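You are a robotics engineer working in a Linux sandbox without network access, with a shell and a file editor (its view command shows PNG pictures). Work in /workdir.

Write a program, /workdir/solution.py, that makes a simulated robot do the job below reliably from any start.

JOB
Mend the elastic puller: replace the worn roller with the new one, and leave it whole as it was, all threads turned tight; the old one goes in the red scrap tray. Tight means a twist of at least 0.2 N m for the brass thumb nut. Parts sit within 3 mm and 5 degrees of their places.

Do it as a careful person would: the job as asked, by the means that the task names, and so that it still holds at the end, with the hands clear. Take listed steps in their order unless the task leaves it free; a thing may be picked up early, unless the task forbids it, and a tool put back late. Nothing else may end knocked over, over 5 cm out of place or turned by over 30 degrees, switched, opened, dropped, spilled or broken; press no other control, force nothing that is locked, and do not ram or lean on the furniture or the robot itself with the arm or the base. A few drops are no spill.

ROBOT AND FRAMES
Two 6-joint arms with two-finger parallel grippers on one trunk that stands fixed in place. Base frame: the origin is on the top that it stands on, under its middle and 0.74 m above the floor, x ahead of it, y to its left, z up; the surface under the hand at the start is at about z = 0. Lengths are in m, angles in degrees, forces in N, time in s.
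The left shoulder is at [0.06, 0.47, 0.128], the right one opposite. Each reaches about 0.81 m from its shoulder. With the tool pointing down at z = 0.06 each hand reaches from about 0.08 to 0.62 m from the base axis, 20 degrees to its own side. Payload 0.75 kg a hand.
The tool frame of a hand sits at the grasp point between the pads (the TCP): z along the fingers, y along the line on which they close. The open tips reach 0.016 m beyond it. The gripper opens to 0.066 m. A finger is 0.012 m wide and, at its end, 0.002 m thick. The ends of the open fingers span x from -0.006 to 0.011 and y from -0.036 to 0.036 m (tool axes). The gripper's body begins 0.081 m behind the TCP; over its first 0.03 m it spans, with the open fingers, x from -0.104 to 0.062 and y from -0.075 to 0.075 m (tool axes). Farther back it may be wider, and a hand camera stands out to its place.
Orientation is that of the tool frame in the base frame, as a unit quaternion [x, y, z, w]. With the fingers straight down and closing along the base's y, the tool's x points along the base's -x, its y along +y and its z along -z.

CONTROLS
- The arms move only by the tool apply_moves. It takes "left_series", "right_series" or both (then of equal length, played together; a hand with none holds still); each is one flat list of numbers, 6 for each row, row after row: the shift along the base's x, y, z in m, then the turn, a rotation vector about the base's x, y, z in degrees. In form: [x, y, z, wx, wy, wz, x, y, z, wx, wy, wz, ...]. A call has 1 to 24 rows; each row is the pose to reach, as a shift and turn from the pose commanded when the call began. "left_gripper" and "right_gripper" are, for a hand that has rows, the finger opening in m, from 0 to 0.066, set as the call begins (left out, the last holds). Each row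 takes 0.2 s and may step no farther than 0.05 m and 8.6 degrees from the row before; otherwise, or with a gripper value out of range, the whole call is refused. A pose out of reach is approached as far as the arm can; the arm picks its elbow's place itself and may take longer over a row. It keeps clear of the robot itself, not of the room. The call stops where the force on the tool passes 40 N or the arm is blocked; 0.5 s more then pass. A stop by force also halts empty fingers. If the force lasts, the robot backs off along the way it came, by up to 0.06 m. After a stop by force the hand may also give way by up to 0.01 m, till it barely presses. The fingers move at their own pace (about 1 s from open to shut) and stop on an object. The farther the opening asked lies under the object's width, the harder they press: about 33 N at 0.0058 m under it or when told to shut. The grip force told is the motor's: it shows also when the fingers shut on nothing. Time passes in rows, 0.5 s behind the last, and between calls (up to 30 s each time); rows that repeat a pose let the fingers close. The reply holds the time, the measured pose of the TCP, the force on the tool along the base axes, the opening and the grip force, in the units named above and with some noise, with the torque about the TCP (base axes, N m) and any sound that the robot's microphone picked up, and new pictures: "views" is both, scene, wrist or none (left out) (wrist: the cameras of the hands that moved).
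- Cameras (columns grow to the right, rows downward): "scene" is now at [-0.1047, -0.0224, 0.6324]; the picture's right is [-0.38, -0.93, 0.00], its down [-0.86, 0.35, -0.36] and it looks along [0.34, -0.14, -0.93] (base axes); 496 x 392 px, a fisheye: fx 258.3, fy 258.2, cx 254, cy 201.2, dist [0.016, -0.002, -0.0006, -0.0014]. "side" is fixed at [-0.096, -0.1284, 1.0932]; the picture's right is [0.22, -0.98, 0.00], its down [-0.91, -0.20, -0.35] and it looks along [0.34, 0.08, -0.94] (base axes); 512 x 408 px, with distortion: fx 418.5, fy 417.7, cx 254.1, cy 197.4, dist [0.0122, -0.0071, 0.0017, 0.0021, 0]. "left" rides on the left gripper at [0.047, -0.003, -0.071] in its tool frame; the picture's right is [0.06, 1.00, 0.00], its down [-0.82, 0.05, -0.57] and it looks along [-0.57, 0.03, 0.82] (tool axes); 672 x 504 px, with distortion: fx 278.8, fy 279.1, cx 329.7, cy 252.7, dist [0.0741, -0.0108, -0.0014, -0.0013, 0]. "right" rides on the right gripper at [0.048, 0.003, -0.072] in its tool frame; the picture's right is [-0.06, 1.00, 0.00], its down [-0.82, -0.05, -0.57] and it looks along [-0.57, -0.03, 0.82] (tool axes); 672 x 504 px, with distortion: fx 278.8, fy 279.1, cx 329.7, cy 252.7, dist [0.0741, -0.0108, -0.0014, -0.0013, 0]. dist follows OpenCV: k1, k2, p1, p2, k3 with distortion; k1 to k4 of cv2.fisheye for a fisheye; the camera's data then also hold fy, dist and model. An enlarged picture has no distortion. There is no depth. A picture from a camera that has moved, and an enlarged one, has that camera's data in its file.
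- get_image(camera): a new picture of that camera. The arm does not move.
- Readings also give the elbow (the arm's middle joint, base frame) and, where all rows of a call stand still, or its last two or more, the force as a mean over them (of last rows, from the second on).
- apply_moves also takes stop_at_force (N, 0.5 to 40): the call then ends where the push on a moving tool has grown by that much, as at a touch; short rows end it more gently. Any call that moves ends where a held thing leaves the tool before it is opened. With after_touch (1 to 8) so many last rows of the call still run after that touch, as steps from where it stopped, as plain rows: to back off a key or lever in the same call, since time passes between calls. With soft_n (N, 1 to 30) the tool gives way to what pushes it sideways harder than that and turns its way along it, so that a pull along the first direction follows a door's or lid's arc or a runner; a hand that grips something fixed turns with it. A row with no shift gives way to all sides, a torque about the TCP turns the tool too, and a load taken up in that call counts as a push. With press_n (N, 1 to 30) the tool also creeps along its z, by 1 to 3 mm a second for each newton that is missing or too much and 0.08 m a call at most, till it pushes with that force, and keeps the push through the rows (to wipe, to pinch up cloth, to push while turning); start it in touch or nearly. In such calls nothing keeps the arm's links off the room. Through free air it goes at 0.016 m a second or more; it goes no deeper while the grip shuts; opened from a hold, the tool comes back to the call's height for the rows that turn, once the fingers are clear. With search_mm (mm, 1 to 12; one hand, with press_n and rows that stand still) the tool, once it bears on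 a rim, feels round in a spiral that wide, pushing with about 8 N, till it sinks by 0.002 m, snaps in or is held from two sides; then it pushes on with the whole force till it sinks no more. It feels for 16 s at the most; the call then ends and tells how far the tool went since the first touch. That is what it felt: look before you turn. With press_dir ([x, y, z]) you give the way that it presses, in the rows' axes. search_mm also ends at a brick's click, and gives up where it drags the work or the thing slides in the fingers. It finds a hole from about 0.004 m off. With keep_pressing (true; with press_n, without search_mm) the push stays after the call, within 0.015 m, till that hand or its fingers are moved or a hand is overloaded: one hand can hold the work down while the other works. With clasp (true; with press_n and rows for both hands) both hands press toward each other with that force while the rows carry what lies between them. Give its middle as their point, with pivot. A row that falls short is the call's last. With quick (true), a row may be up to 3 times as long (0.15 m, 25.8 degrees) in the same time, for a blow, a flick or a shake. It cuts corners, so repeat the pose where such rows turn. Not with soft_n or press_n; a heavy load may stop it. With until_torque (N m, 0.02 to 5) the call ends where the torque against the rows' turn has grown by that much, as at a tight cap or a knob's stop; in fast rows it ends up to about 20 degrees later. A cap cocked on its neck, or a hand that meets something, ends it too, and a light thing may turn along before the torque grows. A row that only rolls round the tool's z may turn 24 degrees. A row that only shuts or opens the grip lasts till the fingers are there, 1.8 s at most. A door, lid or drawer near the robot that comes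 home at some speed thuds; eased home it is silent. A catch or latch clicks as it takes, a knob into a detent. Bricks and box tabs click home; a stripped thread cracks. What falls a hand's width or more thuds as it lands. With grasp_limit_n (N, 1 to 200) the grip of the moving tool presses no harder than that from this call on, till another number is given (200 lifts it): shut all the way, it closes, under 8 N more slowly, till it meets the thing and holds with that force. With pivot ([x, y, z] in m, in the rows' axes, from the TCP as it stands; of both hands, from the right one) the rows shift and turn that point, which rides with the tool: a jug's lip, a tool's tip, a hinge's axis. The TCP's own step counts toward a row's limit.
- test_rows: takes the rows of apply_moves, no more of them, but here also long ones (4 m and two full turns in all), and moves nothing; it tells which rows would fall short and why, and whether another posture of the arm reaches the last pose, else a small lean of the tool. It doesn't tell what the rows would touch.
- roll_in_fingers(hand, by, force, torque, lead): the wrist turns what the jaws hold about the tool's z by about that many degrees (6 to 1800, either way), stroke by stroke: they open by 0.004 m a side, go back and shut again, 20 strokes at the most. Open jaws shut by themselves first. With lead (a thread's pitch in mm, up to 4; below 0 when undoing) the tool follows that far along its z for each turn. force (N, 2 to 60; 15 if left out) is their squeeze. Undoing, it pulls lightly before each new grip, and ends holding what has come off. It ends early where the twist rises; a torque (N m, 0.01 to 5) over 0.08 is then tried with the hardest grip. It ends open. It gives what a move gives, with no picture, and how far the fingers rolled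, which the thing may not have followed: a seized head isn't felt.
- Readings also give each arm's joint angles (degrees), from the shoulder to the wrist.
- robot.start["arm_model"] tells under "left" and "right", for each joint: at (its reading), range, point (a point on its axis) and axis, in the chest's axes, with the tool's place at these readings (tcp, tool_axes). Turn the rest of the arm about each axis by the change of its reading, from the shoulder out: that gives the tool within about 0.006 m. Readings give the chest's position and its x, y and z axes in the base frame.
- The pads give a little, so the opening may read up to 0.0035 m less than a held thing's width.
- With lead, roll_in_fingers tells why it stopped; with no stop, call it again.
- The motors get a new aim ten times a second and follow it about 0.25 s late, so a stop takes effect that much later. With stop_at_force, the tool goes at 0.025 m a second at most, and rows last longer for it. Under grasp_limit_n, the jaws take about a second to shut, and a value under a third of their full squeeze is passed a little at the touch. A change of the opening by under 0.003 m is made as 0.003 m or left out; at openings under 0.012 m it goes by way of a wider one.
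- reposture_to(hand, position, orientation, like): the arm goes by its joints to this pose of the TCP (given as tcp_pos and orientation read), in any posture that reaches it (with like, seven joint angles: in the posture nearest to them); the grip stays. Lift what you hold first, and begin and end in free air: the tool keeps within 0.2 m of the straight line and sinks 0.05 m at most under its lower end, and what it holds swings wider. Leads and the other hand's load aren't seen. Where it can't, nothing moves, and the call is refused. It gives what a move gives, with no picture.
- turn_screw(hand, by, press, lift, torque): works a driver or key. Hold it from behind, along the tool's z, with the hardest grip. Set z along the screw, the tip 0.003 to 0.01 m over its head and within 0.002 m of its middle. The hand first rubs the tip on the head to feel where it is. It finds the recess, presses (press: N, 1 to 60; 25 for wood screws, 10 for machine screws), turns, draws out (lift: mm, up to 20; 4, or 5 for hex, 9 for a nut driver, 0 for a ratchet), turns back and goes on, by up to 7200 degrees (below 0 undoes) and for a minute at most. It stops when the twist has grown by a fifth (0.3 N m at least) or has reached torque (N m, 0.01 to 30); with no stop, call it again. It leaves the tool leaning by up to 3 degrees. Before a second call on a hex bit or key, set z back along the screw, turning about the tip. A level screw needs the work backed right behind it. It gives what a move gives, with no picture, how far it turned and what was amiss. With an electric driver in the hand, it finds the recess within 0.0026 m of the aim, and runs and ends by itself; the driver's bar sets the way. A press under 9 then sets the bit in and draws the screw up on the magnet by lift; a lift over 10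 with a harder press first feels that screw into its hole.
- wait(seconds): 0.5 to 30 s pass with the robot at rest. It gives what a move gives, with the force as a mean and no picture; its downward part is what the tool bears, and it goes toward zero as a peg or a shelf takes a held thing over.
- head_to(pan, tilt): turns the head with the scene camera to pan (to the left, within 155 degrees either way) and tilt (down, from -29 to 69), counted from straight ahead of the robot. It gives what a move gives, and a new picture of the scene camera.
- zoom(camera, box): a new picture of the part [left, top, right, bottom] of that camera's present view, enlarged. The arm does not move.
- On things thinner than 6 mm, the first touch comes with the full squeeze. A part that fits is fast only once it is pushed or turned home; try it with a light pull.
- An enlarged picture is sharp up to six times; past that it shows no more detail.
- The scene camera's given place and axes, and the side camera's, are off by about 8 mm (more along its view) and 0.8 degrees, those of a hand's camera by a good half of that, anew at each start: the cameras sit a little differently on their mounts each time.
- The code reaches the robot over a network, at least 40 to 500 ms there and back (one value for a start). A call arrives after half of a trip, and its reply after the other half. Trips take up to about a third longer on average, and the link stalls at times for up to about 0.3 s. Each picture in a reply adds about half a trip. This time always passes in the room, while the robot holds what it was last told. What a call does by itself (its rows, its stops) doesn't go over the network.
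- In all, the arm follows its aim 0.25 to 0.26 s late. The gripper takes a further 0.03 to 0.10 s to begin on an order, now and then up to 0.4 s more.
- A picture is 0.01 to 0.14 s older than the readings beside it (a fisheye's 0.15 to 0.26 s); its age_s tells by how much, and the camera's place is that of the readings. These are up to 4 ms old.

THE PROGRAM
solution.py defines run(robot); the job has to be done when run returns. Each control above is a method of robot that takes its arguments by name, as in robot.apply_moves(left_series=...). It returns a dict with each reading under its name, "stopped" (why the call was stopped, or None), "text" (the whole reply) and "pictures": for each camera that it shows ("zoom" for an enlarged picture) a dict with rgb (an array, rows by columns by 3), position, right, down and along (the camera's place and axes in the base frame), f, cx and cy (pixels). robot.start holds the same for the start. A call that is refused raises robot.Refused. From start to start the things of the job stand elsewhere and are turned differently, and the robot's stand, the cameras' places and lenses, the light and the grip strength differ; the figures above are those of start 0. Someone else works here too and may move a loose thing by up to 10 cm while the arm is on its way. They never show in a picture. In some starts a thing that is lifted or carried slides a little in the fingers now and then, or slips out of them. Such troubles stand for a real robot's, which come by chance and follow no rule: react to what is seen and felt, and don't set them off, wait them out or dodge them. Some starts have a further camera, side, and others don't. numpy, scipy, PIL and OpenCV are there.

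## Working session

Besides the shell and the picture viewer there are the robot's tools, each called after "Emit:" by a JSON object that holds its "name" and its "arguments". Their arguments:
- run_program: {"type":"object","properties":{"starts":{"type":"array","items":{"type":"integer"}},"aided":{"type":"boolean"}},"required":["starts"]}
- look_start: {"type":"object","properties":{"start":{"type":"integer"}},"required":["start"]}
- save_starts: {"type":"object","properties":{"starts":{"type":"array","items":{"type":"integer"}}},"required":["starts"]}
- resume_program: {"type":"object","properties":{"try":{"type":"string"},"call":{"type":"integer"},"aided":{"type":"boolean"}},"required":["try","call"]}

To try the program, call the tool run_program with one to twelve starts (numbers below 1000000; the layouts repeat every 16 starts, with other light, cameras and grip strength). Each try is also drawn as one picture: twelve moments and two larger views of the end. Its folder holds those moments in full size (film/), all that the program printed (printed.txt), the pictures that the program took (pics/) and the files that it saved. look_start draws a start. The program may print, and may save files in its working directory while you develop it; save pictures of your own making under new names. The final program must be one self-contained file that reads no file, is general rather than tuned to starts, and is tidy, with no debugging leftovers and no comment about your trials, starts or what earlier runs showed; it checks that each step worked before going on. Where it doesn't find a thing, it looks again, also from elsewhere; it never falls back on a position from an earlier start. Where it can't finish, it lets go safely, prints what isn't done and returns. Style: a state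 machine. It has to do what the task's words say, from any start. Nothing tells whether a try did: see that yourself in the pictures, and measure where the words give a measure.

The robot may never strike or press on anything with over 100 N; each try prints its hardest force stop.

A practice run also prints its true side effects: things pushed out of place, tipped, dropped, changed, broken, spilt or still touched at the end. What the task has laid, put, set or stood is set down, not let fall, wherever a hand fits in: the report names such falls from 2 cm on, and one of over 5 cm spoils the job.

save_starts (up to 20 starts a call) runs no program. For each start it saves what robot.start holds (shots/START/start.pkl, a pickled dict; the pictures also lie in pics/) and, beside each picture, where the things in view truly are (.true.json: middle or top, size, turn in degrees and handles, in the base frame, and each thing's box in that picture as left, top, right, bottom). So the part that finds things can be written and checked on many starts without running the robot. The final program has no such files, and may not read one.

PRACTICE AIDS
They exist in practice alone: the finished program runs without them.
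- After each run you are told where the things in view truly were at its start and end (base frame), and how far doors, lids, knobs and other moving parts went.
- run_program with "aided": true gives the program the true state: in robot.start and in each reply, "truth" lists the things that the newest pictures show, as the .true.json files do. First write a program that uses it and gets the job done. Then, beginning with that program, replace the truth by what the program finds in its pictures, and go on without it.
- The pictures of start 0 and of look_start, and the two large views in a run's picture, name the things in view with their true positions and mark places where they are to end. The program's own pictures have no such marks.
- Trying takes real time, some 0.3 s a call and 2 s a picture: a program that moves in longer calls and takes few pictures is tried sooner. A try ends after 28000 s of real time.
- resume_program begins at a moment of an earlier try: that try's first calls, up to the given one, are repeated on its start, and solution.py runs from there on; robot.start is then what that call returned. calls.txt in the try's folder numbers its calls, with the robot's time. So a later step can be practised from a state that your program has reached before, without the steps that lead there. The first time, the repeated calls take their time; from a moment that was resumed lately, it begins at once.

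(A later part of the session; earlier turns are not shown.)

```bash
cd /workdir; ls; wc -l src/* dev/*; cat build.sh; cat dev/hooks.py
```

```text
build.sh
dev
mont.py
pics
runs
shots
solution.py
src
start0
   171 src/10_geometry.py
   135 src/20_models.py
   179 src/30_vision.py
   297 src/40_arm.py
   216 src/50_scene.py
   373 src/60_job.py
    12 dev/b1.py
    21 dev/b2.py
    24 dev/bundle.py
    18 dev/c1.py
     5 dev/c2.py
    18 dev/c3.py
     9 dev/f1.py
    14 dev/f2.py
    40 dev/fing.py
    46 dev/g3.py
    76 dev/hooks.py
  2854 dev/items.pkl
    28 dev/k1.py
    24 dev/k2.py
    46 dev/kin0.py
    18 dev/l1.py
     8 dev/lib.py
     7 dev/m1.py
    29 dev/m2.py
    28 dev/m3.py
    32 dev/m4.py
    19 dev/m5.py
     6 dev/quiet.py
    32 dev/s1.py
    64 dev/t1.py
    17 dev/t1a.py
    21 dev/t2a.py
     9 dev/t2b.py
    23 dev/viz.py
  4919 total
#!/bin/bash
# build.sh final | build.sh dev [RESUME tuple] [STOP list] [extra file]
cd /workdir
if [ "$1" = final ]; then cat src/*.py > solution.py
else (cat src/*.py dev/hooks.py; echo "RESUME=${2:-None}"; echo "STOP=${3:-[]}"; [ -n "$4" ] && cat $4) > solution.py; fi
python3 -m py_compile solution.py && rm -rf __pycache__


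# ======== dev hooks
import pickle,os,sys,traceback,time
np.set_printoptions(linewidth=220,precision=2,suppress=True)
class Counted:
    def __init__(s,r,n=0): s._r=r;s.n=n;s.start=r.start;s.Refused=r.Refused
    def __getattr__(s,k):
        f=getattr(s._r,k)
        def g(**a):
            s.n+=1;r=f(**a)
            ex=[l for l in r['text'].split('\n') if l.startswith(('heard','stop'))]
            if ex or r['stopped']: print('  !call',s.n,k,ex,r['stopped'])
            return r
        return g
def wrap_method(cls,name,after):
    f=getattr(cls,name)
    def g(s,*a,**k):
        r=f(s,*a,**k);after(s,r,*a,**k);return r
    g.__name__=name;setattr(cls,name,g)
DEV={}
def F(h): return 'F%s T%.2f w%.1f'%(np.array(h.reply['right_ft_force']),h.reply['right_torque'][2],h.width)
def _look(j,v,*a,**k):
    h=j.hand;n=j.robot.n;c=h.calibration
    cv2.imwrite(f'v{n:03d}.png',v.rgb[:,:,::-1])
    pickle.dump(dict(lens=dict(f=v.focal[0],fy=v.focal[1],cx=v.centre[0],cy=v.centre[1],dist=v.dist),tool=h.tool,seat=c.seat(),width=h.width,base=c.base(),seen=v.fit.seen,hold=j.hold,grasped=j.grasped,part=j.part and j.part.name,fitted=[p.fitted for p in j.scene.parts],poses=[p.pose for p in j.scene.parts+[j.scene.tray]],tint=j.scene.tint),open(f'v{n:03d}.pkl','wb'))
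    print('  look',n,'%.2f n%d'%(v.fit.share,v.fit.count),'res',(inv(v.fit.seen)@inv(c.seat())-h.tool)[:3,3],'at',h.tool[:3,3],'yaw %.0f'%yaw_of(h.tool))
wrap_method(Job,'look',_look)
wrap_method(Job,'look_at_held',lambda j,f,*a: print('  held %.2f'%f.share,j.hold[:3,3],'vs grasp',motion_to(j.grasped,j.hold)/[1,1,1,DEG,DEG,DEG],'w%.1f'%j.hand.width))
wrap_method(Job,'slide',lambda j,r,g,*a: print('  slide',r,'miss',(j.hand.tool-g)[:3,3],F(j.hand)))
wrap_method(Job,'dip',lambda j,r,d: print('  dip %.1f'%d,(j.hand.tool@j.hold)[:3,3],F(j.hand)))
wrap_method(Job,'line_up',lambda j,r,*a: print('  lined',(j.hand.tool@j.hold)[:3,3],'tilt %.1f'%tilt_of(j.hand.tool@j.hold),F(j.hand)))
wrap_method(Job,'close_on',lambda j,r,*a: print('  grip',j.hand.tool[:3,3],F(j.hand)))
wrap_method(Job,'comes_along',lambda j,r: print('  along',r,j.hand.tool[:3,3],F(j.hand)))
wrap_method(Job,'survey',lambda j,r: print('  found',[(t.name,t.pose[:3,3].round(),round(yaw_of(t.pose))) for t in j.scene.loose()]))
wrap_method(Job,'find_puller',lambda j,r: print('  cal',j.hand.calibration.errors/Calibration.UNITS,j.hand.bias/DEG,j.hand.band/DEG))
_locate=Scene.locate
def locate(s,thing,view,guess,shift,radius,**k):
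    p,f=_locate(s,thing,view,guess,shift,radius,**k)
    if np.max(shift)!=8: print('  locate',thing.name,'%.2f n%d'%(f.share,f.count),p[:3,3],'d',(p-guess)[:3,3],'yaw %.1f'%yaw_of(p))
    return p,f
Scene.locate=locate
_go=Hand.go
def go(h,goal,*a,**k):
    n=h.robot.n;r=_go(h,goal,*a,**k)
    if not r or h.robot.n-n>10: print('  go',r,h.robot.n-n,(h.tool-goal)[:3,3])
    return r
Hand.go=go
def checkpoint(j):
    r=j.robot;st=j.state;j.robot=j.hand.robot=None;j.state=st.__name__;rep=j.hand.reply;j.hand.reply=None;b=j.scene.built;j.scene.built={}
    class P(pickle.Pickler):
        def persistent_id(s,o): return o.__name__ if isinstance(o,type) and globals().get(o.__name__) is o and o.__module__==Job.__module__ else None
        def reducer_override(s,o):
            if type(o).__module__==Job.__module__ and not isinstance(o,type) and hasattr(o,'__dict__') and not callable(o): return (object.__new__,(type(o),),o.__dict__)
            return NotImplemented
    with open(f'c{r.n:04d}.pkl','wb') as f: P(f).dump(j)
    j.robot=j.hand.robot=r;j.state=st;j.hand.reply=rep;j.scene.built=b
def restore(robot,run,n):
    class U(pickle.Unpickler):
        def persistent_load(s,k): return globals()[k]
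    j=U(open(f'/workdir/runs/{run}/c{n:04d}.pkl','rb')).load()
    j.robot=j.hand.robot=Counted(robot,n);j.state=getattr(j,j.state);j.hand.reply=robot.start
    return j
def run(robot):
    out=sys.stdout;sys.stdout=open('log.txt','w',buffering=1)
    try:
        j=restore(robot,*RESUME) if RESUME else Job(Counted(robot))
        if 'patch' in globals(): patch(j)
        t=time.time()
        while j.state:
            checkpoint(j);print('==',j.robot.n,j.state.__name__,j.part and j.part.name,'t=%.0f real %.0f'%(j.hand.reply['clock'],time.time()-t))
            if j.state.__name__ in STOP: break
            j.step()
        print('== END',j.robot.n,'setbacks',j.setbacks)
    except Exception: traceback.print_exc(file=sys.stdout);print('CRASH',traceback.format_exc()[-300:],file=out)
    finally: sys.stdout=out
```

```bash
cd /workdir; cat src/10_geometry.py src/20_models.py
```

```text
import cv2
import numpy as np
from scipy.spatial import ConvexHull, cKDTree
from scipy.spatial.transform import Rotation

# ---------------------------------------------------------------- geometry
# Lengths are in mm, poses are 4x4 matrices, small motions are [shift, rotation vector].

DEG = np.pi / 180
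DOWN = np.diag([-1.0, 1.0, -1.0])
UP = np.array([0.0, 0.0, 1.0])
norm = np.linalg.norm


def rot(vector):
    return cv2.Rodrigues(np.asarray(vector, float))[0]


def rotvec(matrix):
    return Rotation.from_matrix(matrix).as_rotvec()


def pose(place=(0, 0, 0), turn=np.eye(3)):
    out = np.eye(4)
    out[:3, :3], out[:3, 3] = turn, place
    return out


def inv(frame):
    return pose(-frame[:3, :3].T @ frame[:3, 3], frame[:3, :3].T)


def carry(frame, points):
    return np.asarray(points, float) @ frame[:3, :3].T + frame[:3, 3]


def upright(x, y, z=0.0, yaw=0.0):
    return pose((x, y, z), rot(UP * yaw * DEG))


def hand_down(x, y, z, yaw):
    """Tool pose with the fingers straight down; at yaw 0 they close along the base's y."""
    return pose((x, y, z), rot(UP * yaw * DEG) @ DOWN)


def yaw_of(frame):
    return np.arctan2(-frame[0, 1], frame[1, 1]) / DEG


def tilt_of(frame):
    return np.arccos(np.clip(frame[2, 2], -1, 1)) / DEG


def wrap(angle, period=360.0):
    return (angle + period / 2) % period - period / 2


def raised(frame, height):
    return pose(frame[:3, 3] + UP * height, frame[:3, :3])


def moved(frame, motion):
    """The frame after a small motion given in its own axes."""
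    return frame @ pose(motion[:3], rot(motion[3:]))


def motion_to(frame, other):
    step = inv(frame) @ other
    return np.r_[step[:3, 3], rotvec(step[:3, :3])]


def spread(shift, turn):
    """Information matrix of a pose that is known to so many mm and degrees."""
    return np.diag(1 / np.r_[np.broadcast_to(shift, 3), np.broadcast_to(turn, 3) * DEG] ** 2)


class Solid:
    """A convex lump that hides what lies behind it."""

    def __init__(self, corners):
        self.corners = np.asarray(corners, float)
        self.planes = np.unique(ConvexHull(self.corners).equations.round(5), axis=0)

    def hides(self, eye, points, margin):
        start = points @ self.planes[:, :3].T + self.planes[:, 3] - margin
        rate = (eye - points) @ self.planes[:, :3].T
        rate[np.abs(rate) < 1e-9] = 1e-9
        at = -start / rate
        enter = np.where(rate < 0, at, 0).max(1).clip(0)
        leave = np.where(rate > 0, at, 1).min(1).clip(None, 1)
        return enter < leave

    def distance(self, points):
        return (points @ self.planes[:, :3].T + self.planes[:, 3]).max(1)


class Shape:
    """A rigid thing as solids, and the edges by which it is recognised."""

    def __init__(self):
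        self.solids, self.curves, self.barrels = [], [], []

    def line(self, a, b, step=2.0):
        a, b = np.array(a, float), np.array(b, float)
        count = max(2, int(norm(b - a) / step + 0.37))
        share = (np.arange(count)[:, None] + 0.5) / count
        self.curves.append((a + share * (b - a), np.tile((b - a) / norm(b - a), (count, 1))))
        return self

    def ring(self, radius, z, x=0.0, y=0.0):
        angle = np.linspace(0, 2 * np.pi, 24 if radius < 7 else 64, endpoint=False)
        cos, sin, zero = np.cos(angle), np.sin(angle), 0 * angle
        self.curves.append((np.c_[x + radius * cos, y + radius * sin, z + zero], np.c_[-sin, cos, zero]))
        return self

    def cylinder(self, radius, low, high, x=0.0, y=0.0, edges=("top", "foot", "sides")):
        angle = np.linspace(0, 2 * np.pi, 24, endpoint=False)
        self.solids.append(Solid([(x + radius * np.cos(a), y + radius * np.sin(a), z)
                                  for a in angle for z in (low, high)]))
        if "top" in edges:
            self.ring(radius, high, x, y)
        if "foot" in edges:
            self.ring(radius, low, x, y)
        if "sides" in edges:
            self.barrels.append((x, y, radius, low, high))
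        return self

    def rectangle(self, xs, ys, z, corner=1.5, step=2.0):
        for x in xs:
            self.line((x, min(ys) + corner, z), (x, max(ys) - corner, z), step)
        for y in ys:
            self.line((min(xs) + corner, y, z), (max(xs) - corner, y, z), step)
        return self

    def box(self, xs, ys, zs):
        self.solids.append(Solid([(x, y, z) for x in xs for y in ys for z in zs]))
        return self

    def plus(self, other, at):
        """This shape together with another one that is shifted by `at`."""
        both, at = Shape(), np.asarray(at, float)
        both.solids = self.solids + [Solid(s.corners + at) for s in other.solids]
        both.curves = self.curves + [(p + at, t) for p, t in other.curves]
        both.barrels = self.barrels + [(x + at[0], y + at[1], r, lo + at[2], hi + at[2])
                                       for x, y, r, lo, hi in other.barrels]
        return both

    def outline(self, eye):
        """Points, tangents and curve numbers of all edges, the barrels' sides as seen from `eye`."""
        curves = list(self.curves)
        for x, y, radius, low, high in self.barrels:
            away = max(np.hypot(eye[0] - x, eye[1] - y), radius)
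            count = max(2, int((high - low) / 1.5 + 0.37))
            zs = low + (np.arange(count) + 1) / (count + 1) * (high - low)
            for side in (-1, 1):
                angle = np.arctan2(eye[1] - y, eye[0] - x) + side * np.arccos(radius / away)
                points = np.c_[0 * zs + x + radius * np.cos(angle), 0 * zs + y + radius * np.sin(angle), zs]
                curves.append((points, np.tile(UP, (count, 1))))
        numbers = np.concatenate([np.full(len(p), i) for i, (p, _) in enumerate(curves)])
        return np.vstack([p for p, _ in curves]), np.vstack([t for _, t in curves]), numbers

    def hides(self, eye, points, margin):
        hidden = np.zeros(len(points), bool)
        for solid in self.solids:
            hidden |= solid.hides(eye, points, margin)
        return hidden

    def distance(self, points):
        return np.min([solid.distance(points) for solid in self.solids], axis=0)


# ---------------------------------------------------------------- the things, as they are made
# The world's frame is the puller's own: origin on the bench under the shaft, y along the bridge,
# the idler on the -x side. A loose thing has its origin in the middle of its underside.

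STUD_Y, STUD_TOP, SHAFT_TOP, PLATE_TOP, PULLER_TOP = 54.0, 124.1, 130.0, 63.5, 137.0
TRAY_FLOOR = 4.0
TIP = 16.0
WIDE_OPEN = 66.0


def frame_shape():
    shape, xs, ys, feet, square = Shape(), (-51.55, 33.6), (-75.25, 75.25), (-46.0, 28.0), (-5.0, 5.0)
    shape.box(xs, ys, (54.4, PLATE_TOP)).rectangle(xs, ys, PLATE_TOP, 3, 2.5).rectangle(xs, ys, 54.4, 3, 3)
    shape.cylinder(10.9, PLATE_TOP, 89.9, -33.0, edges=["top"]).cylinder(8.0, PLATE_TOP, 65.3, edges=["top"])
    shape.box(square, square, (65.3, 89.1)).rectangle(square, square, 89.1, 0.8, 1.5)
    shape.cylinder(3.9, 91.0, SHAFT_TOP - 1.5, edges=["sides"]).cylinder(2.83, SHAFT_TOP - 1.5, SHAFT_TOP, edges=["top"])
    for side in (-1, 1):
        shape.cylinder(2.65, PLATE_TOP, 94.0, -28.3, side * 44.0, edges=["top", "sides"])
        shape.cylinder(7.83, PLATE_TOP, 106.0, 0, side * STUD_Y, edges=["top", "sides"])
        shape.cylinder(3.82, 106.0, STUD_TOP - 1, 0, side * STUD_Y, edges=["sides"])
        shape.cylinder(3.02, STUD_TOP - 1, STUD_TOP, 0, side * STUD_Y, edges=["top"])
        shape.box(feet, (side * 68, side * 75.25), (0, 54.4)).box(feet, (side * 68, side * 94.1), (0, 4))
        shape.line((feet[0] + 2, side * 94.1, 4), (feet[1] - 2, side * 94.1, 4), 4)
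        for x in feet:
            shape.line((x, side * 80, 4), (x, side * 93, 4), 4)
        for x in (-36.6, 16.0):
            shape.cylinder(5.0, 4, 9.7, x, side * 84.3, edges=[]).ring(2.15, 9.7, x, side * 84.3)
    return shape


def wheel_shape():
    return Shape().cylinder(14.86, 0, 16.5).cylinder(13.5, 16.5, 18, edges=["top"])


def nut_shape():
    shape = Shape().cylinder(7.5, 0, 8.2, edges=["foot", "sides"]).cylinder(12.67, 8.2, 17.7, edges=["foot", "sides"])
    return shape.cylinder(12.5, 17.7, 18, edges=["top"]).ring(4.46, 18)


def bridge_shape():
    shape, xs, ys = Shape(), (-13, 13), (-68, 68)
    shape.box(xs, ys, (0, 10)).rectangle(xs, ys, 10, 7).rectangle(xs, ys, 0, 7)
    return shape.ring(4.36, 10).ring(4.23, 10, 0, STUD_Y).ring(4.23, 10, 0, -STUD_Y)


def flange_shape():
    shape = Shape().cylinder(23.0, 0.4, 11.3, edges=["foot", "sides"])
    return shape.cylinder(22.6, 11.3, 12, edges=["top"]).ring(4.5, 12)


def roller_shape(radius, edges):
    shape, bore = Shape().cylinder(radius, 0.5, 25.3, edges=edges), (-5.2, 5.2)
    return shape.cylinder(19.45, 25.3, 26, edges=["top"]).ring(13.15, 26).rectangle(bore, bore, 26, 0.8, 1.0)


def tray_shape():
    shape, xs, ys = Shape(), (-54.7, 54.7), (-45.0, 45.0)
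    shape.box(xs, ys, (0, TRAY_FLOOR)).rectangle(xs, ys, 30, 8, 3).rectangle(xs, ys, 0, 8, 4)
    for side in (-1, 1):
        shape.box((side * 52, side * 54.7), ys, (0, 30)).box(xs, (side * 42.3, side * 45), (0, 30))
    return shape


def finger_shape(width):
    shape = Shape()
    for side in (-1, 1):
        def at(x, y, z):
            return x, side * (width / 2 + y), z
        shape.line(at(7.6, -0.07, TIP), at(-0.2, -0.07, TIP), 0.5)
        shape.line(at(-1.18, -0.07, TIP), at(-21.61, 5.58, -40), 1.7)
        shape.line(at(8.59, 1.91, TIP), at(14.71, 14.72, -14), 1.2)
    return shape


def finger_corners(width, side):
    tip = [(-1.2, 0, TIP), (8.6, 0, TIP), (8.6, 2, TIP), (-1.2, 2, TIP)]
    root = [(-29, 7, -60), (21, 7, -60), (24, 34, -60), (-29, 34, -60)]
    return np.array([(x, side * (width / 2 + y), z) for x, y, z in tip + root])


def finger_bulk(width):
    """What the fingers and their rail hide from the hand's camera."""
    shape = Shape().box((-33, 33), (-75, 75), (-90, -62))
    for side in (-1, 1):
        shape.solids.append(Solid(finger_corners(width, side)))
        shape.box((-29, 22), (side * (width / 2 + 16), side * 90), (-62, -20))
    return shape


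def hand_points(width):
    """Points on the skin of the fingers, the rail, the housing and the camera, in the tool's frame."""
    points = []
    for side in (-1, 1):
        corners = finger_corners(width, side)
        for share in (0, 0.06, 0.13, 0.22, 0.33, 0.45, 0.6, 0.8, 1):
            ring = corners[:4] + share * (corners[4:] - corners[:4])
            points += [*ring, *(ring + np.roll(ring, 1, 0)) / 2]
    for xs, ys, zs in (((-33, 33), (-75, 75), [-81]), ((-104, -45), (-28, 28), [-81, -125]), ((38, 62), (-12, 14), [-65])):
        xs, ys = (np.linspace(a, b, int((b - a) / 10) + 2) for a, b in (xs, ys))
        points += [(x, y, z) for x in xs for y in ys for z in zs]
    return np.array(points)


class Thing:
    """Something loose. `pose` is where it was last seen, or None; it looks the same when turned by `period`."""

    def __init__(self, name, shape, colour, half, height, period):
        self.name, self.shape, self.colour = name, shape, colour
        self.half, self.height, self.period = np.broadcast_to(half, 2), height, period
        self.pose = None


class Part(Thing):
    """A part of the puller. It is gripped with the TCP at `grasp`; `home` is its place, on a pin that ends at `pin_top`."""

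    def __init__(self, name, shape, colour, half, height, period, grasp, home, pin_top):
        super().__init__(name, shape, colour, half, height, period)
        self.grasp, self.home, self.pin_top = grasp, upright(*home), pin_top
        self.width = 2 * self.half[0]
        self.fitted = True


def make_parts():
    """The wheel, two nuts, the bridge, the flange, the worn roller and the new one."""
    parts = [Part("hand wheel", wheel_shape(), "black", 14.9, 18, 0, (2.0, 18), (0, 0, 119), SHAFT_TOP)]
    for name, y in (("right thumb nut", -STUD_Y), ("left thumb nut", STUD_Y)):
        parts.append(Part(name, nut_shape(), "yellow", 12.7, 18, 0, (0.0, 23), (0, y, 116), STUD_TOP))
    parts.append(Part("bridge", bridge_shape(), "blue", (13, 68), 10, 180, (3.0, 18), (0, 0, 106), SHAFT_TOP))
    parts.append(Part("flange", flange_shape(), "white", 23, 12, 0, (2.5, 18), (0, 0, 92), SHAFT_TOP))
    parts.append(Part("worn roller", roller_shape(19.45, ["foot"]), "brown", 19.5, 26, 90, (2.0, 28), (0, 0, 66), SHAFT_TOP))
    parts.append(Part("new roller", roller_shape(19.95, ["foot", "sides"]), "orange", 20, 26, 90, (2.0, 28), (0, 0, 66), SHAFT_TOP))
    parts[-1].fitted = False
    return parts
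```

```bash
cd /workdir; cat src/30_vision.py
```

```text
# ---------------------------------------------------------------- pictures

class View:
    """One picture with its lens, and its camera's pose as the robot tells it."""

    def __init__(self, picture):
        self.rgb = picture["rgb"]
        self.height, self.width = self.rgb.shape[:2]
        self.focal = np.array([picture["f"], picture.get("fy", picture["f"])], float)
        self.centre = np.array([picture["cx"], picture["cy"]], float)
        self.fisheye = picture.get("model") == "fisheye"
        self.dist = np.array(picture.get("dist", np.zeros(5)), float)
        axes = np.c_[picture["right"], picture["down"], picture["along"]]
        self.told = pose(np.array(picture["position"]) * 1000, Rotation.from_matrix(axes).as_matrix())
        self.smooth = cv2.GaussianBlur(self.rgb.astype(np.float32), (0, 0), 0.6)
        self.tone = np.log(self.smooth + 120)

    def project(self, points):
        """Pixels of points that are given in the camera's frame."""
        points = np.atleast_2d(points)
        depth = np.maximum(points[:, 2], 1e-3)
        x, y = points[:, 0] / depth, points[:, 1] / depth
        r2 = x * x + y * y
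        if self.fisheye:
            r = np.sqrt(r2) + 1e-12
            angle = np.arctan(r)
            scale = angle * (1 + sum(k * angle ** (2 * i + 2) for i, k in enumerate(self.dist[:4]))) / r
            return np.c_[x * scale, y * scale] * self.focal + self.centre
        k1, k2, p1, p2, k3 = self.dist
        r2 = np.minimum(r2, 4.0)
        scale = 1 + r2 * (k1 + r2 * (k2 + r2 * k3))
        return np.c_[x * scale + 2 * p1 * x * y + p2 * (r2 + 2 * x * x),
                     y * scale + p1 * (r2 + 2 * y * y) + 2 * p2 * x * y] * self.focal + self.centre

    def rays(self, pixels):
        """Lines of sight, in the camera's frame, through these pixels."""
        pixels = np.asarray(pixels, float).reshape(-1, 1, 2)
        lens = np.array([[self.focal[0], 0, self.centre[0]], [0, self.focal[1], self.centre[1]], [0, 0, 1]])
        undo = cv2.fisheye.undistortPoints if self.fisheye else cv2.undistortPoints
        flat = undo(pixels, lens, self.dist[:4] if self.fisheye else self.dist).reshape(-1, 2)
        return np.c_[flat, np.ones(len(flat))]

    def on_level(self, camera, pixels, z):
        """Where these pixels lie if they show something at height z."""
        rays = self.rays(pixels) @ camera[:3, :3].T
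        return camera[:3, 3] + rays * ((z - camera[2, 3]) / np.minimum(rays[:, 2:], -1e-3))

    def shows(self, pixels, border=3):
        return ((pixels >= border) & (pixels <= [self.width - 1 - border, self.height - 1 - border])).all(-1)

    @staticmethod
    def sample(image, pixels):
        pixels = pixels.astype(np.float32)
        return cv2.remap(image, pixels[..., 0], pixels[..., 1], cv2.INTER_LINEAR, borderMode=cv2.BORDER_REPLICATE)


class Outline:
    """The edges of a shape that a view should show, with their pixels and normals."""

    def __init__(self, view, shape, seen, covers=()):
        eye = inv(seen)[:3, 3]
        points, tangents, numbers = shape.outline(eye)
        ahead = carry(seen, points)
        pixels = view.project(ahead)
        along = view.project(carry(seen, points + 0.05 * tangents)) - pixels
        stretch = norm(along, axis=1) + 1e-12
        along /= stretch[:, None]
        keep = view.shows(pixels, 5) & (ahead[:, 2] > 25) & (stretch * ahead[:, 2] > 0.012 * view.focal[0])
        keep[keep] = ~shape.hides(eye, points[keep], -0.15)
        for cover, where, margin in covers:
            back = inv(where)
            keep[keep] = ~cover.hides(back[:3, 3], carry(back, ahead[keep]), margin)
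        index = np.flatnonzero(keep)
        crowded = np.zeros(len(points), bool)
        if len(index):
            a, b = index[cKDTree(pixels[index]).query_pairs(3.0, output_type="ndarray")].T
            twins = (numbers[a] != numbers[b]) & (np.abs((along[a] * along[b]).sum(1)) > 0.8)
            crowded[a[twins]] = crowded[b[twins]] = True
        self.index, self.numbers, self.crowded = index, numbers[index], crowded[index]
        self.points, self.pixels, self.along = points[index], pixels[index], along[index]
        self.normals = self.along[:, ::-1] * [1, -1]

    def match(self, view, reach):
        """For each point: how far along its normal the likeliest edge lies, and how clear it is (0 to 1)."""
        steps = np.arange(-reach - 1.5, reach + 1.51, 0.5)
        spots = self.pixels[:, None] + steps[None, :, None] * self.normals[:, None]
        profile = sum(view.sample(view.tone, spots + side * self.along[:, None]) for side in (-1.2, 0, 1.2)) / 3
        slope = norm(profile[:, 3:] - profile[:, :-3], axis=2)
        where = (steps[3:] + steps[:-3])[1:-1] / 2
        left, middle, right = slope[:, :-2], slope[:, 1:-1], slope[:, 2:]
        merit = np.sqrt(middle) * (middle >= left) * (middle > right) * np.exp(-0.7 * (where / reach) ** 2)
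        rows, best = np.arange(len(merit)), merit.argmax(1)
        left, middle, right = left[rows, best], middle[rows, best], right[rows, best]
        offset = where[best] + (0.25 * (left - right) / np.minimum(left - 2 * middle + right, -1e-6)).clip(-0.3, 0.3)
        return offset, ((middle - 0.025) / 0.05).clip(0, 1) * (merit[rows, best] > 0)


class Fit:
    """Fits a shape's pose in the camera's frame (`seen`) to the edges of a view.

    `share` is the part of the expected edges that was found, `info` what the picture alone tells of the pose.
    """

    def __init__(self, view, shape, guess, prior, covers=(), reaches=(7, 4, 2.5, 1.5), begin=None):
        self.seen = guess if begin is None else begin
        self.share, self.count, self.info = 0.0, 0.0, np.zeros((6, 6))
        for reach in reaches:
            outline = Outline(view, shape, self.seen, covers)
            if len(outline.points) < 12:
                self.share = self.count = 0.0
                return
            offset, clear = outline.match(view, reach)
            found = outline.pixels + offset[:, None] * outline.normals
            weight = clear * np.where(outline.crowded, 0.15, 1.0) / (0.7 + 0.15 * reach) ** 2
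            for scale in (1.0, 0.7, 0.45, 0.3):
                miss = self.miss(view, outline, found, self.seen)
                slopes = np.array([(self.miss(view, outline, found, moved(self.seen, 1e-4 * e)) - miss) / 1e-4
                                   for e in np.eye(6)]).T
                trust = weight / (1 + (miss / (scale * reach + 0.15)) ** 2) ** 2
                self.info = slopes.T @ (slopes * trust[:, None])
                pull = prior @ motion_to(self.seen, guess) - slopes.T @ (trust * miss)
                self.seen = moved(self.seen, np.linalg.solve(self.info + prior, pull))
        self.outline, self.found = outline, found
        self.hits = clear * (np.abs(self.miss(view, outline, found, self.seen)) < 0.9)
        self.count, self.share = self.hits.sum(), self.hits.mean()

    @staticmethod
    def miss(view, outline, found, seen):
        return ((view.project(carry(seen, outline.points)) - found) * outline.normals).sum(1)


def likely_poses(view, shape, guesses, radius, covers, count):
    """Slides the expected outlines up to `radius` pixels over the view; gives the poses where they suit best."""
    soft = cv2.GaussianBlur(view.tone, (0, 0), 1.2)
    gx, gy = (cv2.Sobel(soft, cv2.CV_32F, *order) / 8 for order in ((1, 0), (0, 1)))
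    xx, xy, yy = (gx * gx).sum(2), (gx * gy).sum(2), (gy * gy).sum(2)
    power = xx + yy + 1e-9
    clear = ((np.sqrt(power) - 0.008) / 0.035).clip(0, 1) / power
    maps = [np.pad(cv2.GaussianBlur(m * clear, (0, 0), 1.2), radius) for m in (xx - yy, 2 * xy)]
    size, ranked = 2 * radius + 1, []
    for guess in guesses:
        outline = Outline(view, shape, guess, covers)
        if len(outline.points) < 12:
            continue
        score = np.zeros((size, size), np.float32)
        for (u, v), (nx, ny) in zip(outline.pixels.round().astype(int), outline.normals):
            score += (nx * nx - ny * ny) * maps[0][v:v + size, u:u + size] + 2 * nx * ny * maps[1][v:v + size, u:u + size]
        middle = carry(guess, outline.points).mean(0)
        for _ in range(count):
            _, merit, _, (u, v) = cv2.minMaxLoc(score)
            cv2.circle(score, (u, v), 5, -1e6, -1)
            ray = view.rays(view.project(middle) + [u - radius, v - radius])[0]
            ranked.append((merit, pose(turn=rot(np.cross(middle / norm(middle), ray / norm(ray)))) @ guess))
    return [seen for _, seen in sorted(ranked, key=lambda pair: -pair[0])[:count]]


def search(view, shape, guess, prior, radius, covers=(), count=3, motions=(np.zeros(6),)):
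    """The best fit of a shape whose place in the view is known only to `radius` pixels and one of these motions."""
    begins = likely_poses(view, shape, [moved(guess, motion) for motion in motions], radius, covers, count)
    fits = [Fit(view, shape, guess, prior, covers, (9, 6, 4, 2.5, 1.5), begin) for begin in begins or [guess]]
    return max(fits, key=lambda fit: fit.count)


def spins(angles):
    return [np.r_[0, 0, 0, 0, 0, angle * DEG] for angle in angles]


def strongest_shift(view, shape, guess, reach, step):
    """The pose, shifted by up to `reach` mm along each axis, at which a shape's outline has the most contrast."""
    outline, soft = Outline(view, shape, guess), cv2.GaussianBlur(view.tone.mean(2), (0, 0), 1.5)
    steps = np.arange(-reach, reach + 0.1, step)
    shifts = np.array(np.meshgrid(steps, steps, steps)).reshape(3, -1).T
    points = carry(guess, outline.points) + shifts[:, None]
    pixels = view.project(points.reshape(-1, 3)).reshape(len(shifts), -1, 2)
    contrast = view.sample(soft, pixels + 2.5 * outline.normals) - view.sample(soft, pixels - 2.5 * outline.normals)
    merit = sum(np.abs(contrast[:, outline.numbers == number].mean(1)) for number in set(outline.numbers))
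    return pose(shifts[merit.argmax()]) @ guess
```

```bash
cd /workdir; cat src/40_arm.py
```

```text
# ---------------------------------------------------------------- the arm

class Setback(Exception):
    """A step did not work as planned."""


class Chain:
    """The right arm's joints, as the robot describes them."""

    JOINTS = [0, 1, 3, 4, 5, 6]

    def __init__(self, start):
        model, chest = start["arm_model"]["right"], np.array(start["chest position"])
        self.home = np.array(model["at"])[self.JOINTS] * DEG
        self.limits = np.array(model["range"])[self.JOINTS] * DEG
        self.points = (np.array(model["point"])[self.JOINTS] + chest) * 1000
        axes = np.array(model["axis"])[self.JOINTS]
        self.axes = axes / norm(axes, axis=1)[:, None]
        self.tool = pose((model["tcp"] + chest) * 1000, Rotation.from_matrix(np.transpose(model["tool_axes"])).as_matrix())
        self.axes[5] = self.tool[:3, 2] * np.sign(self.axes[5] @ self.tool[:3, 2])
        self.points[5] = self.tool[:3, 3]
        self.wrist = carry(inv(self.tool), self.points[4])
        self.stretch = norm(self.points[2] - self.points[1]) + norm(self.points[4] - self.points[2])

    def spare(self, tool):
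        """How much farther the wrist could get from the shoulder."""
        return self.stretch - norm(carry(tool, self.wrist) - self.points[1])

    def forward(self, joints):
        """The tool's pose and the Jacobian."""
        link, axes, points = np.eye(4), [], []
        for axis, point, angle in zip(self.axes, self.points, joints - self.home):
            axes.append(link[:3, :3] @ axis)
            points.append(carry(link, point))
            turn = rot(axis * angle)
            link = link @ pose(point - turn @ point, turn)
        tool = link @ self.tool
        return tool, np.vstack([np.cross(axes, tool[:3, 3] - points).T, np.transpose(axes)])

    def inverse(self, goal, joints):
        for _ in range(40):
            tool, jacobian = self.forward(joints)
            step = np.linalg.lstsq(jacobian, np.r_[(goal - tool)[:3, 3], rotvec(goal[:3, :3] @ tool[:3, :3].T)], None)[0]
            joints = joints + step / max(1.0, np.abs(step).max() / 0.4)
            if np.abs(step).max() < 1e-4:
                return joints
        raise Setback("a pose is out of the arm's reach")


class Calibration:
    """Kalman filter for what the readings leave out: joint offsets, sag, the camera's seat and the base's place."""

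    UNITS = np.r_[[DEG] * 8, [1] * 3, [DEG] * 3, [1] * 3, [DEG] * 3]
    DOUBT = np.r_[1, 0.7, 0.7, 3.5, 3.5, 4, 0.15, 0.15, [6] * 3, [0.6] * 3, 15, 15, 2, 0.1, 0.1, 3]
    DRIFT = np.r_[[0.003] * 3, [0.008] * 3, [0] * 8, [0.03] * 3, [0] * 3]

    def __init__(self, chain, seat):
        self.chain, self.told_seat, self.told_base = chain, seat, np.eye(4)
        self.errors, self.doubt = np.zeros(20), np.diag((self.DOUBT * self.UNITS) ** 2)

    def seat(self, errors=None):
        errors = self.errors if errors is None else errors
        return pose(self.told_seat[:3, 3] + errors[8:11], rot(errors[11:14]) @ self.told_seat[:3, :3])

    def base(self, errors=None):
        errors = self.errors if errors is None else errors
        return pose(errors[14:17], rot(errors[17:20])) @ self.told_base

    def offsets(self, joints, errors):
        levers = -self.chain.forward(joints)[1][2, 1:3]
        return errors[:6] + np.r_[0, errors[6:8] * (levers / [430, 330] - 1), 0, 0, 0]

    def tool(self, joints, errors=None):
        """Where the tool truly is in the world at these joint readings."""
        errors = self.errors if errors is None else errors
        return self.base(errors) @ self.chain.forward(joints + self.offsets(joints, errors))[0]

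    def joints(self, tool, near):
        """The joint readings at which the tool truly has this pose."""
        true = self.chain.inverse(inv(self.base()) @ tool, near + self.errors[:6])
        return true - self.offsets(true - self.errors[:6], self.errors)

    def slopes(self, predict):
        now = predict(self.errors)
        return now, np.array([motion_to(now, predict(self.errors + 1e-3 * unit * e)) / (1e-3 * unit)
                              for unit, e in zip(self.UNITS, np.eye(20))]).T

    def expect(self, predict, noise):
        """A pose that the filter predicts, and its information matrix."""
        now, slopes = self.slopes(predict)
        return now, np.linalg.inv(4 * (slopes @ self.doubt @ slopes.T + noise))

    def learn(self, predict, fit, noise):
        before = self.errors
        self.doubt = self.doubt + np.diag((self.DRIFT * self.UNITS) ** 2)
        noise = noise + np.linalg.inv(fit.info + spread(100, 30))
        for _ in range(3):
            now, slopes = self.slopes(predict)
            gain = self.doubt @ slopes.T @ np.linalg.inv(slopes @ self.doubt @ slopes.T + noise)
            self.errors = before + gain @ (motion_to(now, fit.seen) + slopes @ (self.errors - before))
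        self.doubt = self.doubt - gain @ slopes @ self.doubt
        self.doubt = (self.doubt + self.doubt.T) / 2


class Hand:
    """Moves the right hand to true poses in spite of the joints' friction.

    A joint that turns trails its aim by its `band` and rests `bias` off it; both are learnt from free moves.
    """

    BAND = np.array([0.28, 0.65, 0.38, 0.16, 0.16, 0.3]) * DEG
    SPARE = 12.0
    SHAKE = [1.5, -1.4, 1.3, -1.2, 1.1, -1.0, 0.9, -0.8]

    def __init__(self, robot):
        self.robot, self.chain = robot, Chain(robot.start)
        seat = inv(self.told_tool(robot.start)) @ View(robot.start["pictures"]["right"]).told
        self.calibration = Calibration(self.chain, seat)
        self.bias, self.band = np.zeros(6), self.BAND.copy()
        self.doubt = np.tile(np.diag([0.6, 0.08]) ** 2 * DEG ** 2, (6, 1, 1))
        self.note(robot.start)
        self.aim = self.joints

    @staticmethod
    def told_tool(reply):
        return pose(np.array(reply["right_tcp_pos"]) * 1000, Rotation.from_quat(reply["right_orientation"]).as_matrix())

    @property
    def tool(self):
        return self.calibration.tool(self.joints)

    @property
    def width(self):
        return self.reply["right_width"] * 1000

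    def note(self, reply):
        self.reply = reply
        self.joints = self.chain.inverse(self.told_tool(reply), np.array(reply["right_joint angles"])[Chain.JOINTS] * DEG)
        return reply

    def call(self, control, **arguments):
        try:
            return self.note(getattr(self.robot, control)(**arguments))
        except self.robot.Refused as refusal:
            raise Setback(f"{control} was refused: {refusal}") from refusal

    def lose_aim(self):
        """After the robot has steered by itself, all that is known of its aim is that it is near the tool."""
        self.aim = self.joints - self.bias
        self.doubt[:, 0, 0] += (2 * self.BAND) ** 2

    def send(self, aims, width=None, **options):
        """Plays a list of joint aims as rows; tells whether they ran to their end."""
        if width is not None:
            options["right_gripper"] = float(np.clip(width, 0, WIDE_OPEN)) / 1000
        rows = []
        for before, aim in zip([self.aim, *aims], aims):
            step = self.chain.forward((before + aim) / 2)[1] @ (aim - before)
            most = 16 if np.abs(aim - before)[:5].max() < 1e-9 else 8
            count = int(max(1, np.ceil(norm(step[:3]) / 45), np.ceil(norm(step[3:]) / (most * DEG))))
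            rows += [before + (aim - before) * (i + 1) / count for i in range(count)]
        while rows:
            origin, series = self.chain.forward(self.aim)[0], []
            for aim in rows[:24]:
                if np.abs(aim - self.aim).sum() > 170 * DEG and series:
                    break
                row = self.chain.forward(aim)[0]
                series += [*(row - origin)[:3, 3] / 1000, *rotvec(row[:3, :3] @ origin[:3, :3].T) / DEG]
            self.call("apply_moves", right_series=[round(float(v), 6) for v in series], **options)
            self.aim, rows = rows[len(series) // 6 - 1], rows[len(series) // 6:]
            if self.reply["stopped"]:
                self.lose_aim()
                return False
        return True

    def take_aim(self):
        """In free air: sets the robot's own aim to a pose that is known exactly."""
        tool = self.chain.forward(self.aim)[0]
        like = [float(a) for a in np.insert(self.aim, 2, 0) / DEG]
        self.call("reposture_to", hand="right", position=(tool[:3, 3] / 1000).tolist(), like=like,
                  orientation=Rotation.from_matrix(tool[:3, :3]).as_quat().tolist())

    def roll(self, angle, **options):
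        """Turns the last joint alone, to this reading."""
        return self.send([np.r_[self.aim[:5], angle * DEG]], **options)

    def spare(self, tool):
        return self.chain.spare(inv(self.calibration.base()) @ tool)

    def last_joint(self, tool):
        """About what the last joint reads at this pose, in degrees."""
        def reading(frame):
            wrist = carry(inv(self.calibration.base()) @ frame, self.chain.wrist) - self.chain.points[1]
            return np.arctan2(wrist[1], wrist[0]) / DEG - yaw_of(frame)
        return wrap(self.joints[5] / DEG + reading(tool) - reading(self.tool))

    def reaches(self, tool):
        return self.spare(tool) > self.SPARE and abs(self.last_joint(tool)) < 160

    def route(self, corners, step):
        """Joint readings along straight lines through these poses; the lines dip where they leave the arm's reach."""
        route, here, last = [self.joints], self.tool, self.joints[5] / DEG
        for corner in corners:
            shift, spin = (corner - here)[:3, 3], yaw_of(corner) - yaw_of(here)
            lean = rotvec(corner[:3, :3] @ (rot(UP * spin * DEG) @ here[:3, :3]).T)
            roll = self.last_joint(corner) - last
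            spin = wrap(spin + roll) - roll
            count = int(max(1, np.ceil(norm(shift) / step), np.ceil((abs(spin) + norm(lean) / DEG) / 6.5)))
            for share in np.arange(1, count + 1) / count:
                tool = pose(here[:3, 3] + share * shift, rot(share * lean) @ rot(UP * share * spin * DEG) @ here[:3, :3])
                while self.spare(tool) < self.SPARE - 3 and tool[2, 3] > 60:
                    tool = raised(tool, -1)
                route.append(self.calibration.joints(tool, route[-1]))
            here, last = corner, last + roll
        return np.array(route)

    def drive(self, route, free=True, least=0.03 * DEG, **options):
        """Follows a route of joint readings with each turning joint aimed ahead by its band, and ends unstrained."""
        begin, way, aims = self.joints, np.zeros(6), []
        for before, joints in zip(route, route[1:]):
            way = np.where(np.abs(joints - before) > least, np.sign(joints - before), way)
            aims.append(joints - self.bias + way * self.band)
        if not self.send(aims + [aims[-1]] * 2 + [route[-1] - self.bias], **options):
            return False
        self.doubt[:, 0, 0] += (0.02 * np.abs(route[-1] - begin).max()) ** 2 + (0.01 * DEG) ** 2
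        for j in np.flatnonzero(way) if free else []:
            miss, slope = self.joints[j] - route[-1][j], np.array([1, -way[j]])
            gain = self.doubt[j] @ slope / (slope @ self.doubt[j] @ slope + (0.12 * DEG) ** 2)
            self.bias[j] += gain[0] * miss
            self.band[j] = np.clip(self.band[j] + gain[1] * miss, 0.4 * self.BAND[j], 2 * self.BAND[j])
            self.doubt[j] -= np.outer(gain, slope @ self.doubt[j])
        return True

    def glide(self, *corners, step=25.0, free=True, **options):
        if not self.drive(self.route(corners, step), free, **options):
            raise Setback("a move was stopped: " + str(self.reply["stopped"]))

    def shake(self, aim=None, size=1.0, **options):
        """A dying tremor about the aim, which frees the joints from their friction."""
        aim = self.aim if aim is None else aim
        return self.send([aim + size * a * self.band * [1, 1, -1, 1, -1, 1] for a in self.SHAKE] + [aim], **options)

    def settle(self):
        """In free air: finds out anew where the joints rest."""
        self.shake()
        self.bias = self.joints - self.aim
        self.doubt[:, 0, :] = self.doubt[:, :, 0] = 0
        self.doubt[:, 0, 0] = (0.15 * DEG) ** 2

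    def go(self, goal, across=1.0, upward=1.5, turn=0.7, point=(0, 0, 0), step=25.0, tries=12):
        """Goes to a pose in free air and corrects until a point of the tool meets it within these mm and degrees."""
        for _ in range(tries + 1):
            tool = self.tool
            miss = np.r_[carry(goal, point) - carry(tool, point), rotvec(goal[:3, :3] @ tool[:3, :3].T)]
            if norm(miss[:2]) < across and abs(miss[2]) < upward and norm(miss[3:]) < turn * DEG:
                return True
            if norm(miss[:3]) > 5 or norm(miss[3:]) > 2 * DEG:
                self.glide(goal, step=step)
            else:
                self.nudge(miss, [across, across, upward, *[turn * DEG] * 3], point)
        return False

    def nudge(self, motion, leeway, point, free=True):
        """A small motion of a point of the tool, in the world's axes, by as few joints as the leeway allows."""
        turn = self.calibration.base()[:3, :3]
        jacobian = self.chain.forward(self.joints + self.calibration.errors[:6])[1]
        shifts, turns = turn @ jacobian[:3], turn @ jacobian[3:]
        shifts = shifts + np.cross(turns.T, self.tool[:3, :3] @ np.asarray(point, float)).T
        leeway = np.array(leeway)
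        steps = self.fewest_turns(np.vstack([shifts, turns]) / leeway[:, None], motion / leeway)
        if not self.drive(np.array([self.joints, self.joints + steps]), free, least=1e-6):
            raise Setback("a move was stopped: " + str(self.reply["stopped"]))

    @staticmethod
    def fewest_turns(jacobian, miss):
        """Joint steps that mend a miss; as each joint that turns adds scatter, as few as will do."""
        best, cost = np.zeros(6), np.inf
        for pick in range(1, 64):
            used = [j for j in range(6) if pick >> j & 1]
            steps = np.linalg.lstsq(jacobian[:, used], miss, None)[0]
            total = norm(jacobian[:, used] @ steps - miss) ** 2 + 0.3 * norm(jacobian[:, used] * 0.08 * DEG) ** 2
            if total < cost:
                best, cost = np.zeros(6), total
                best[used] = steps
        return best

    def grip(self, width, limit=200.0):
        self.send([self.aim] * 3, width, grasp_limit_n=limit)

    def look(self):
        """A new picture of the hand's camera. Its told place is a second reading of the joints."""
        view = View(self.robot.get_image(camera="right")["pictures"]["right"])
        again = self.chain.inverse(view.told @ inv(self.calibration.told_seat), self.joints)
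        self.joints = 0.3 * self.joints + 0.7 * again
        return view
```

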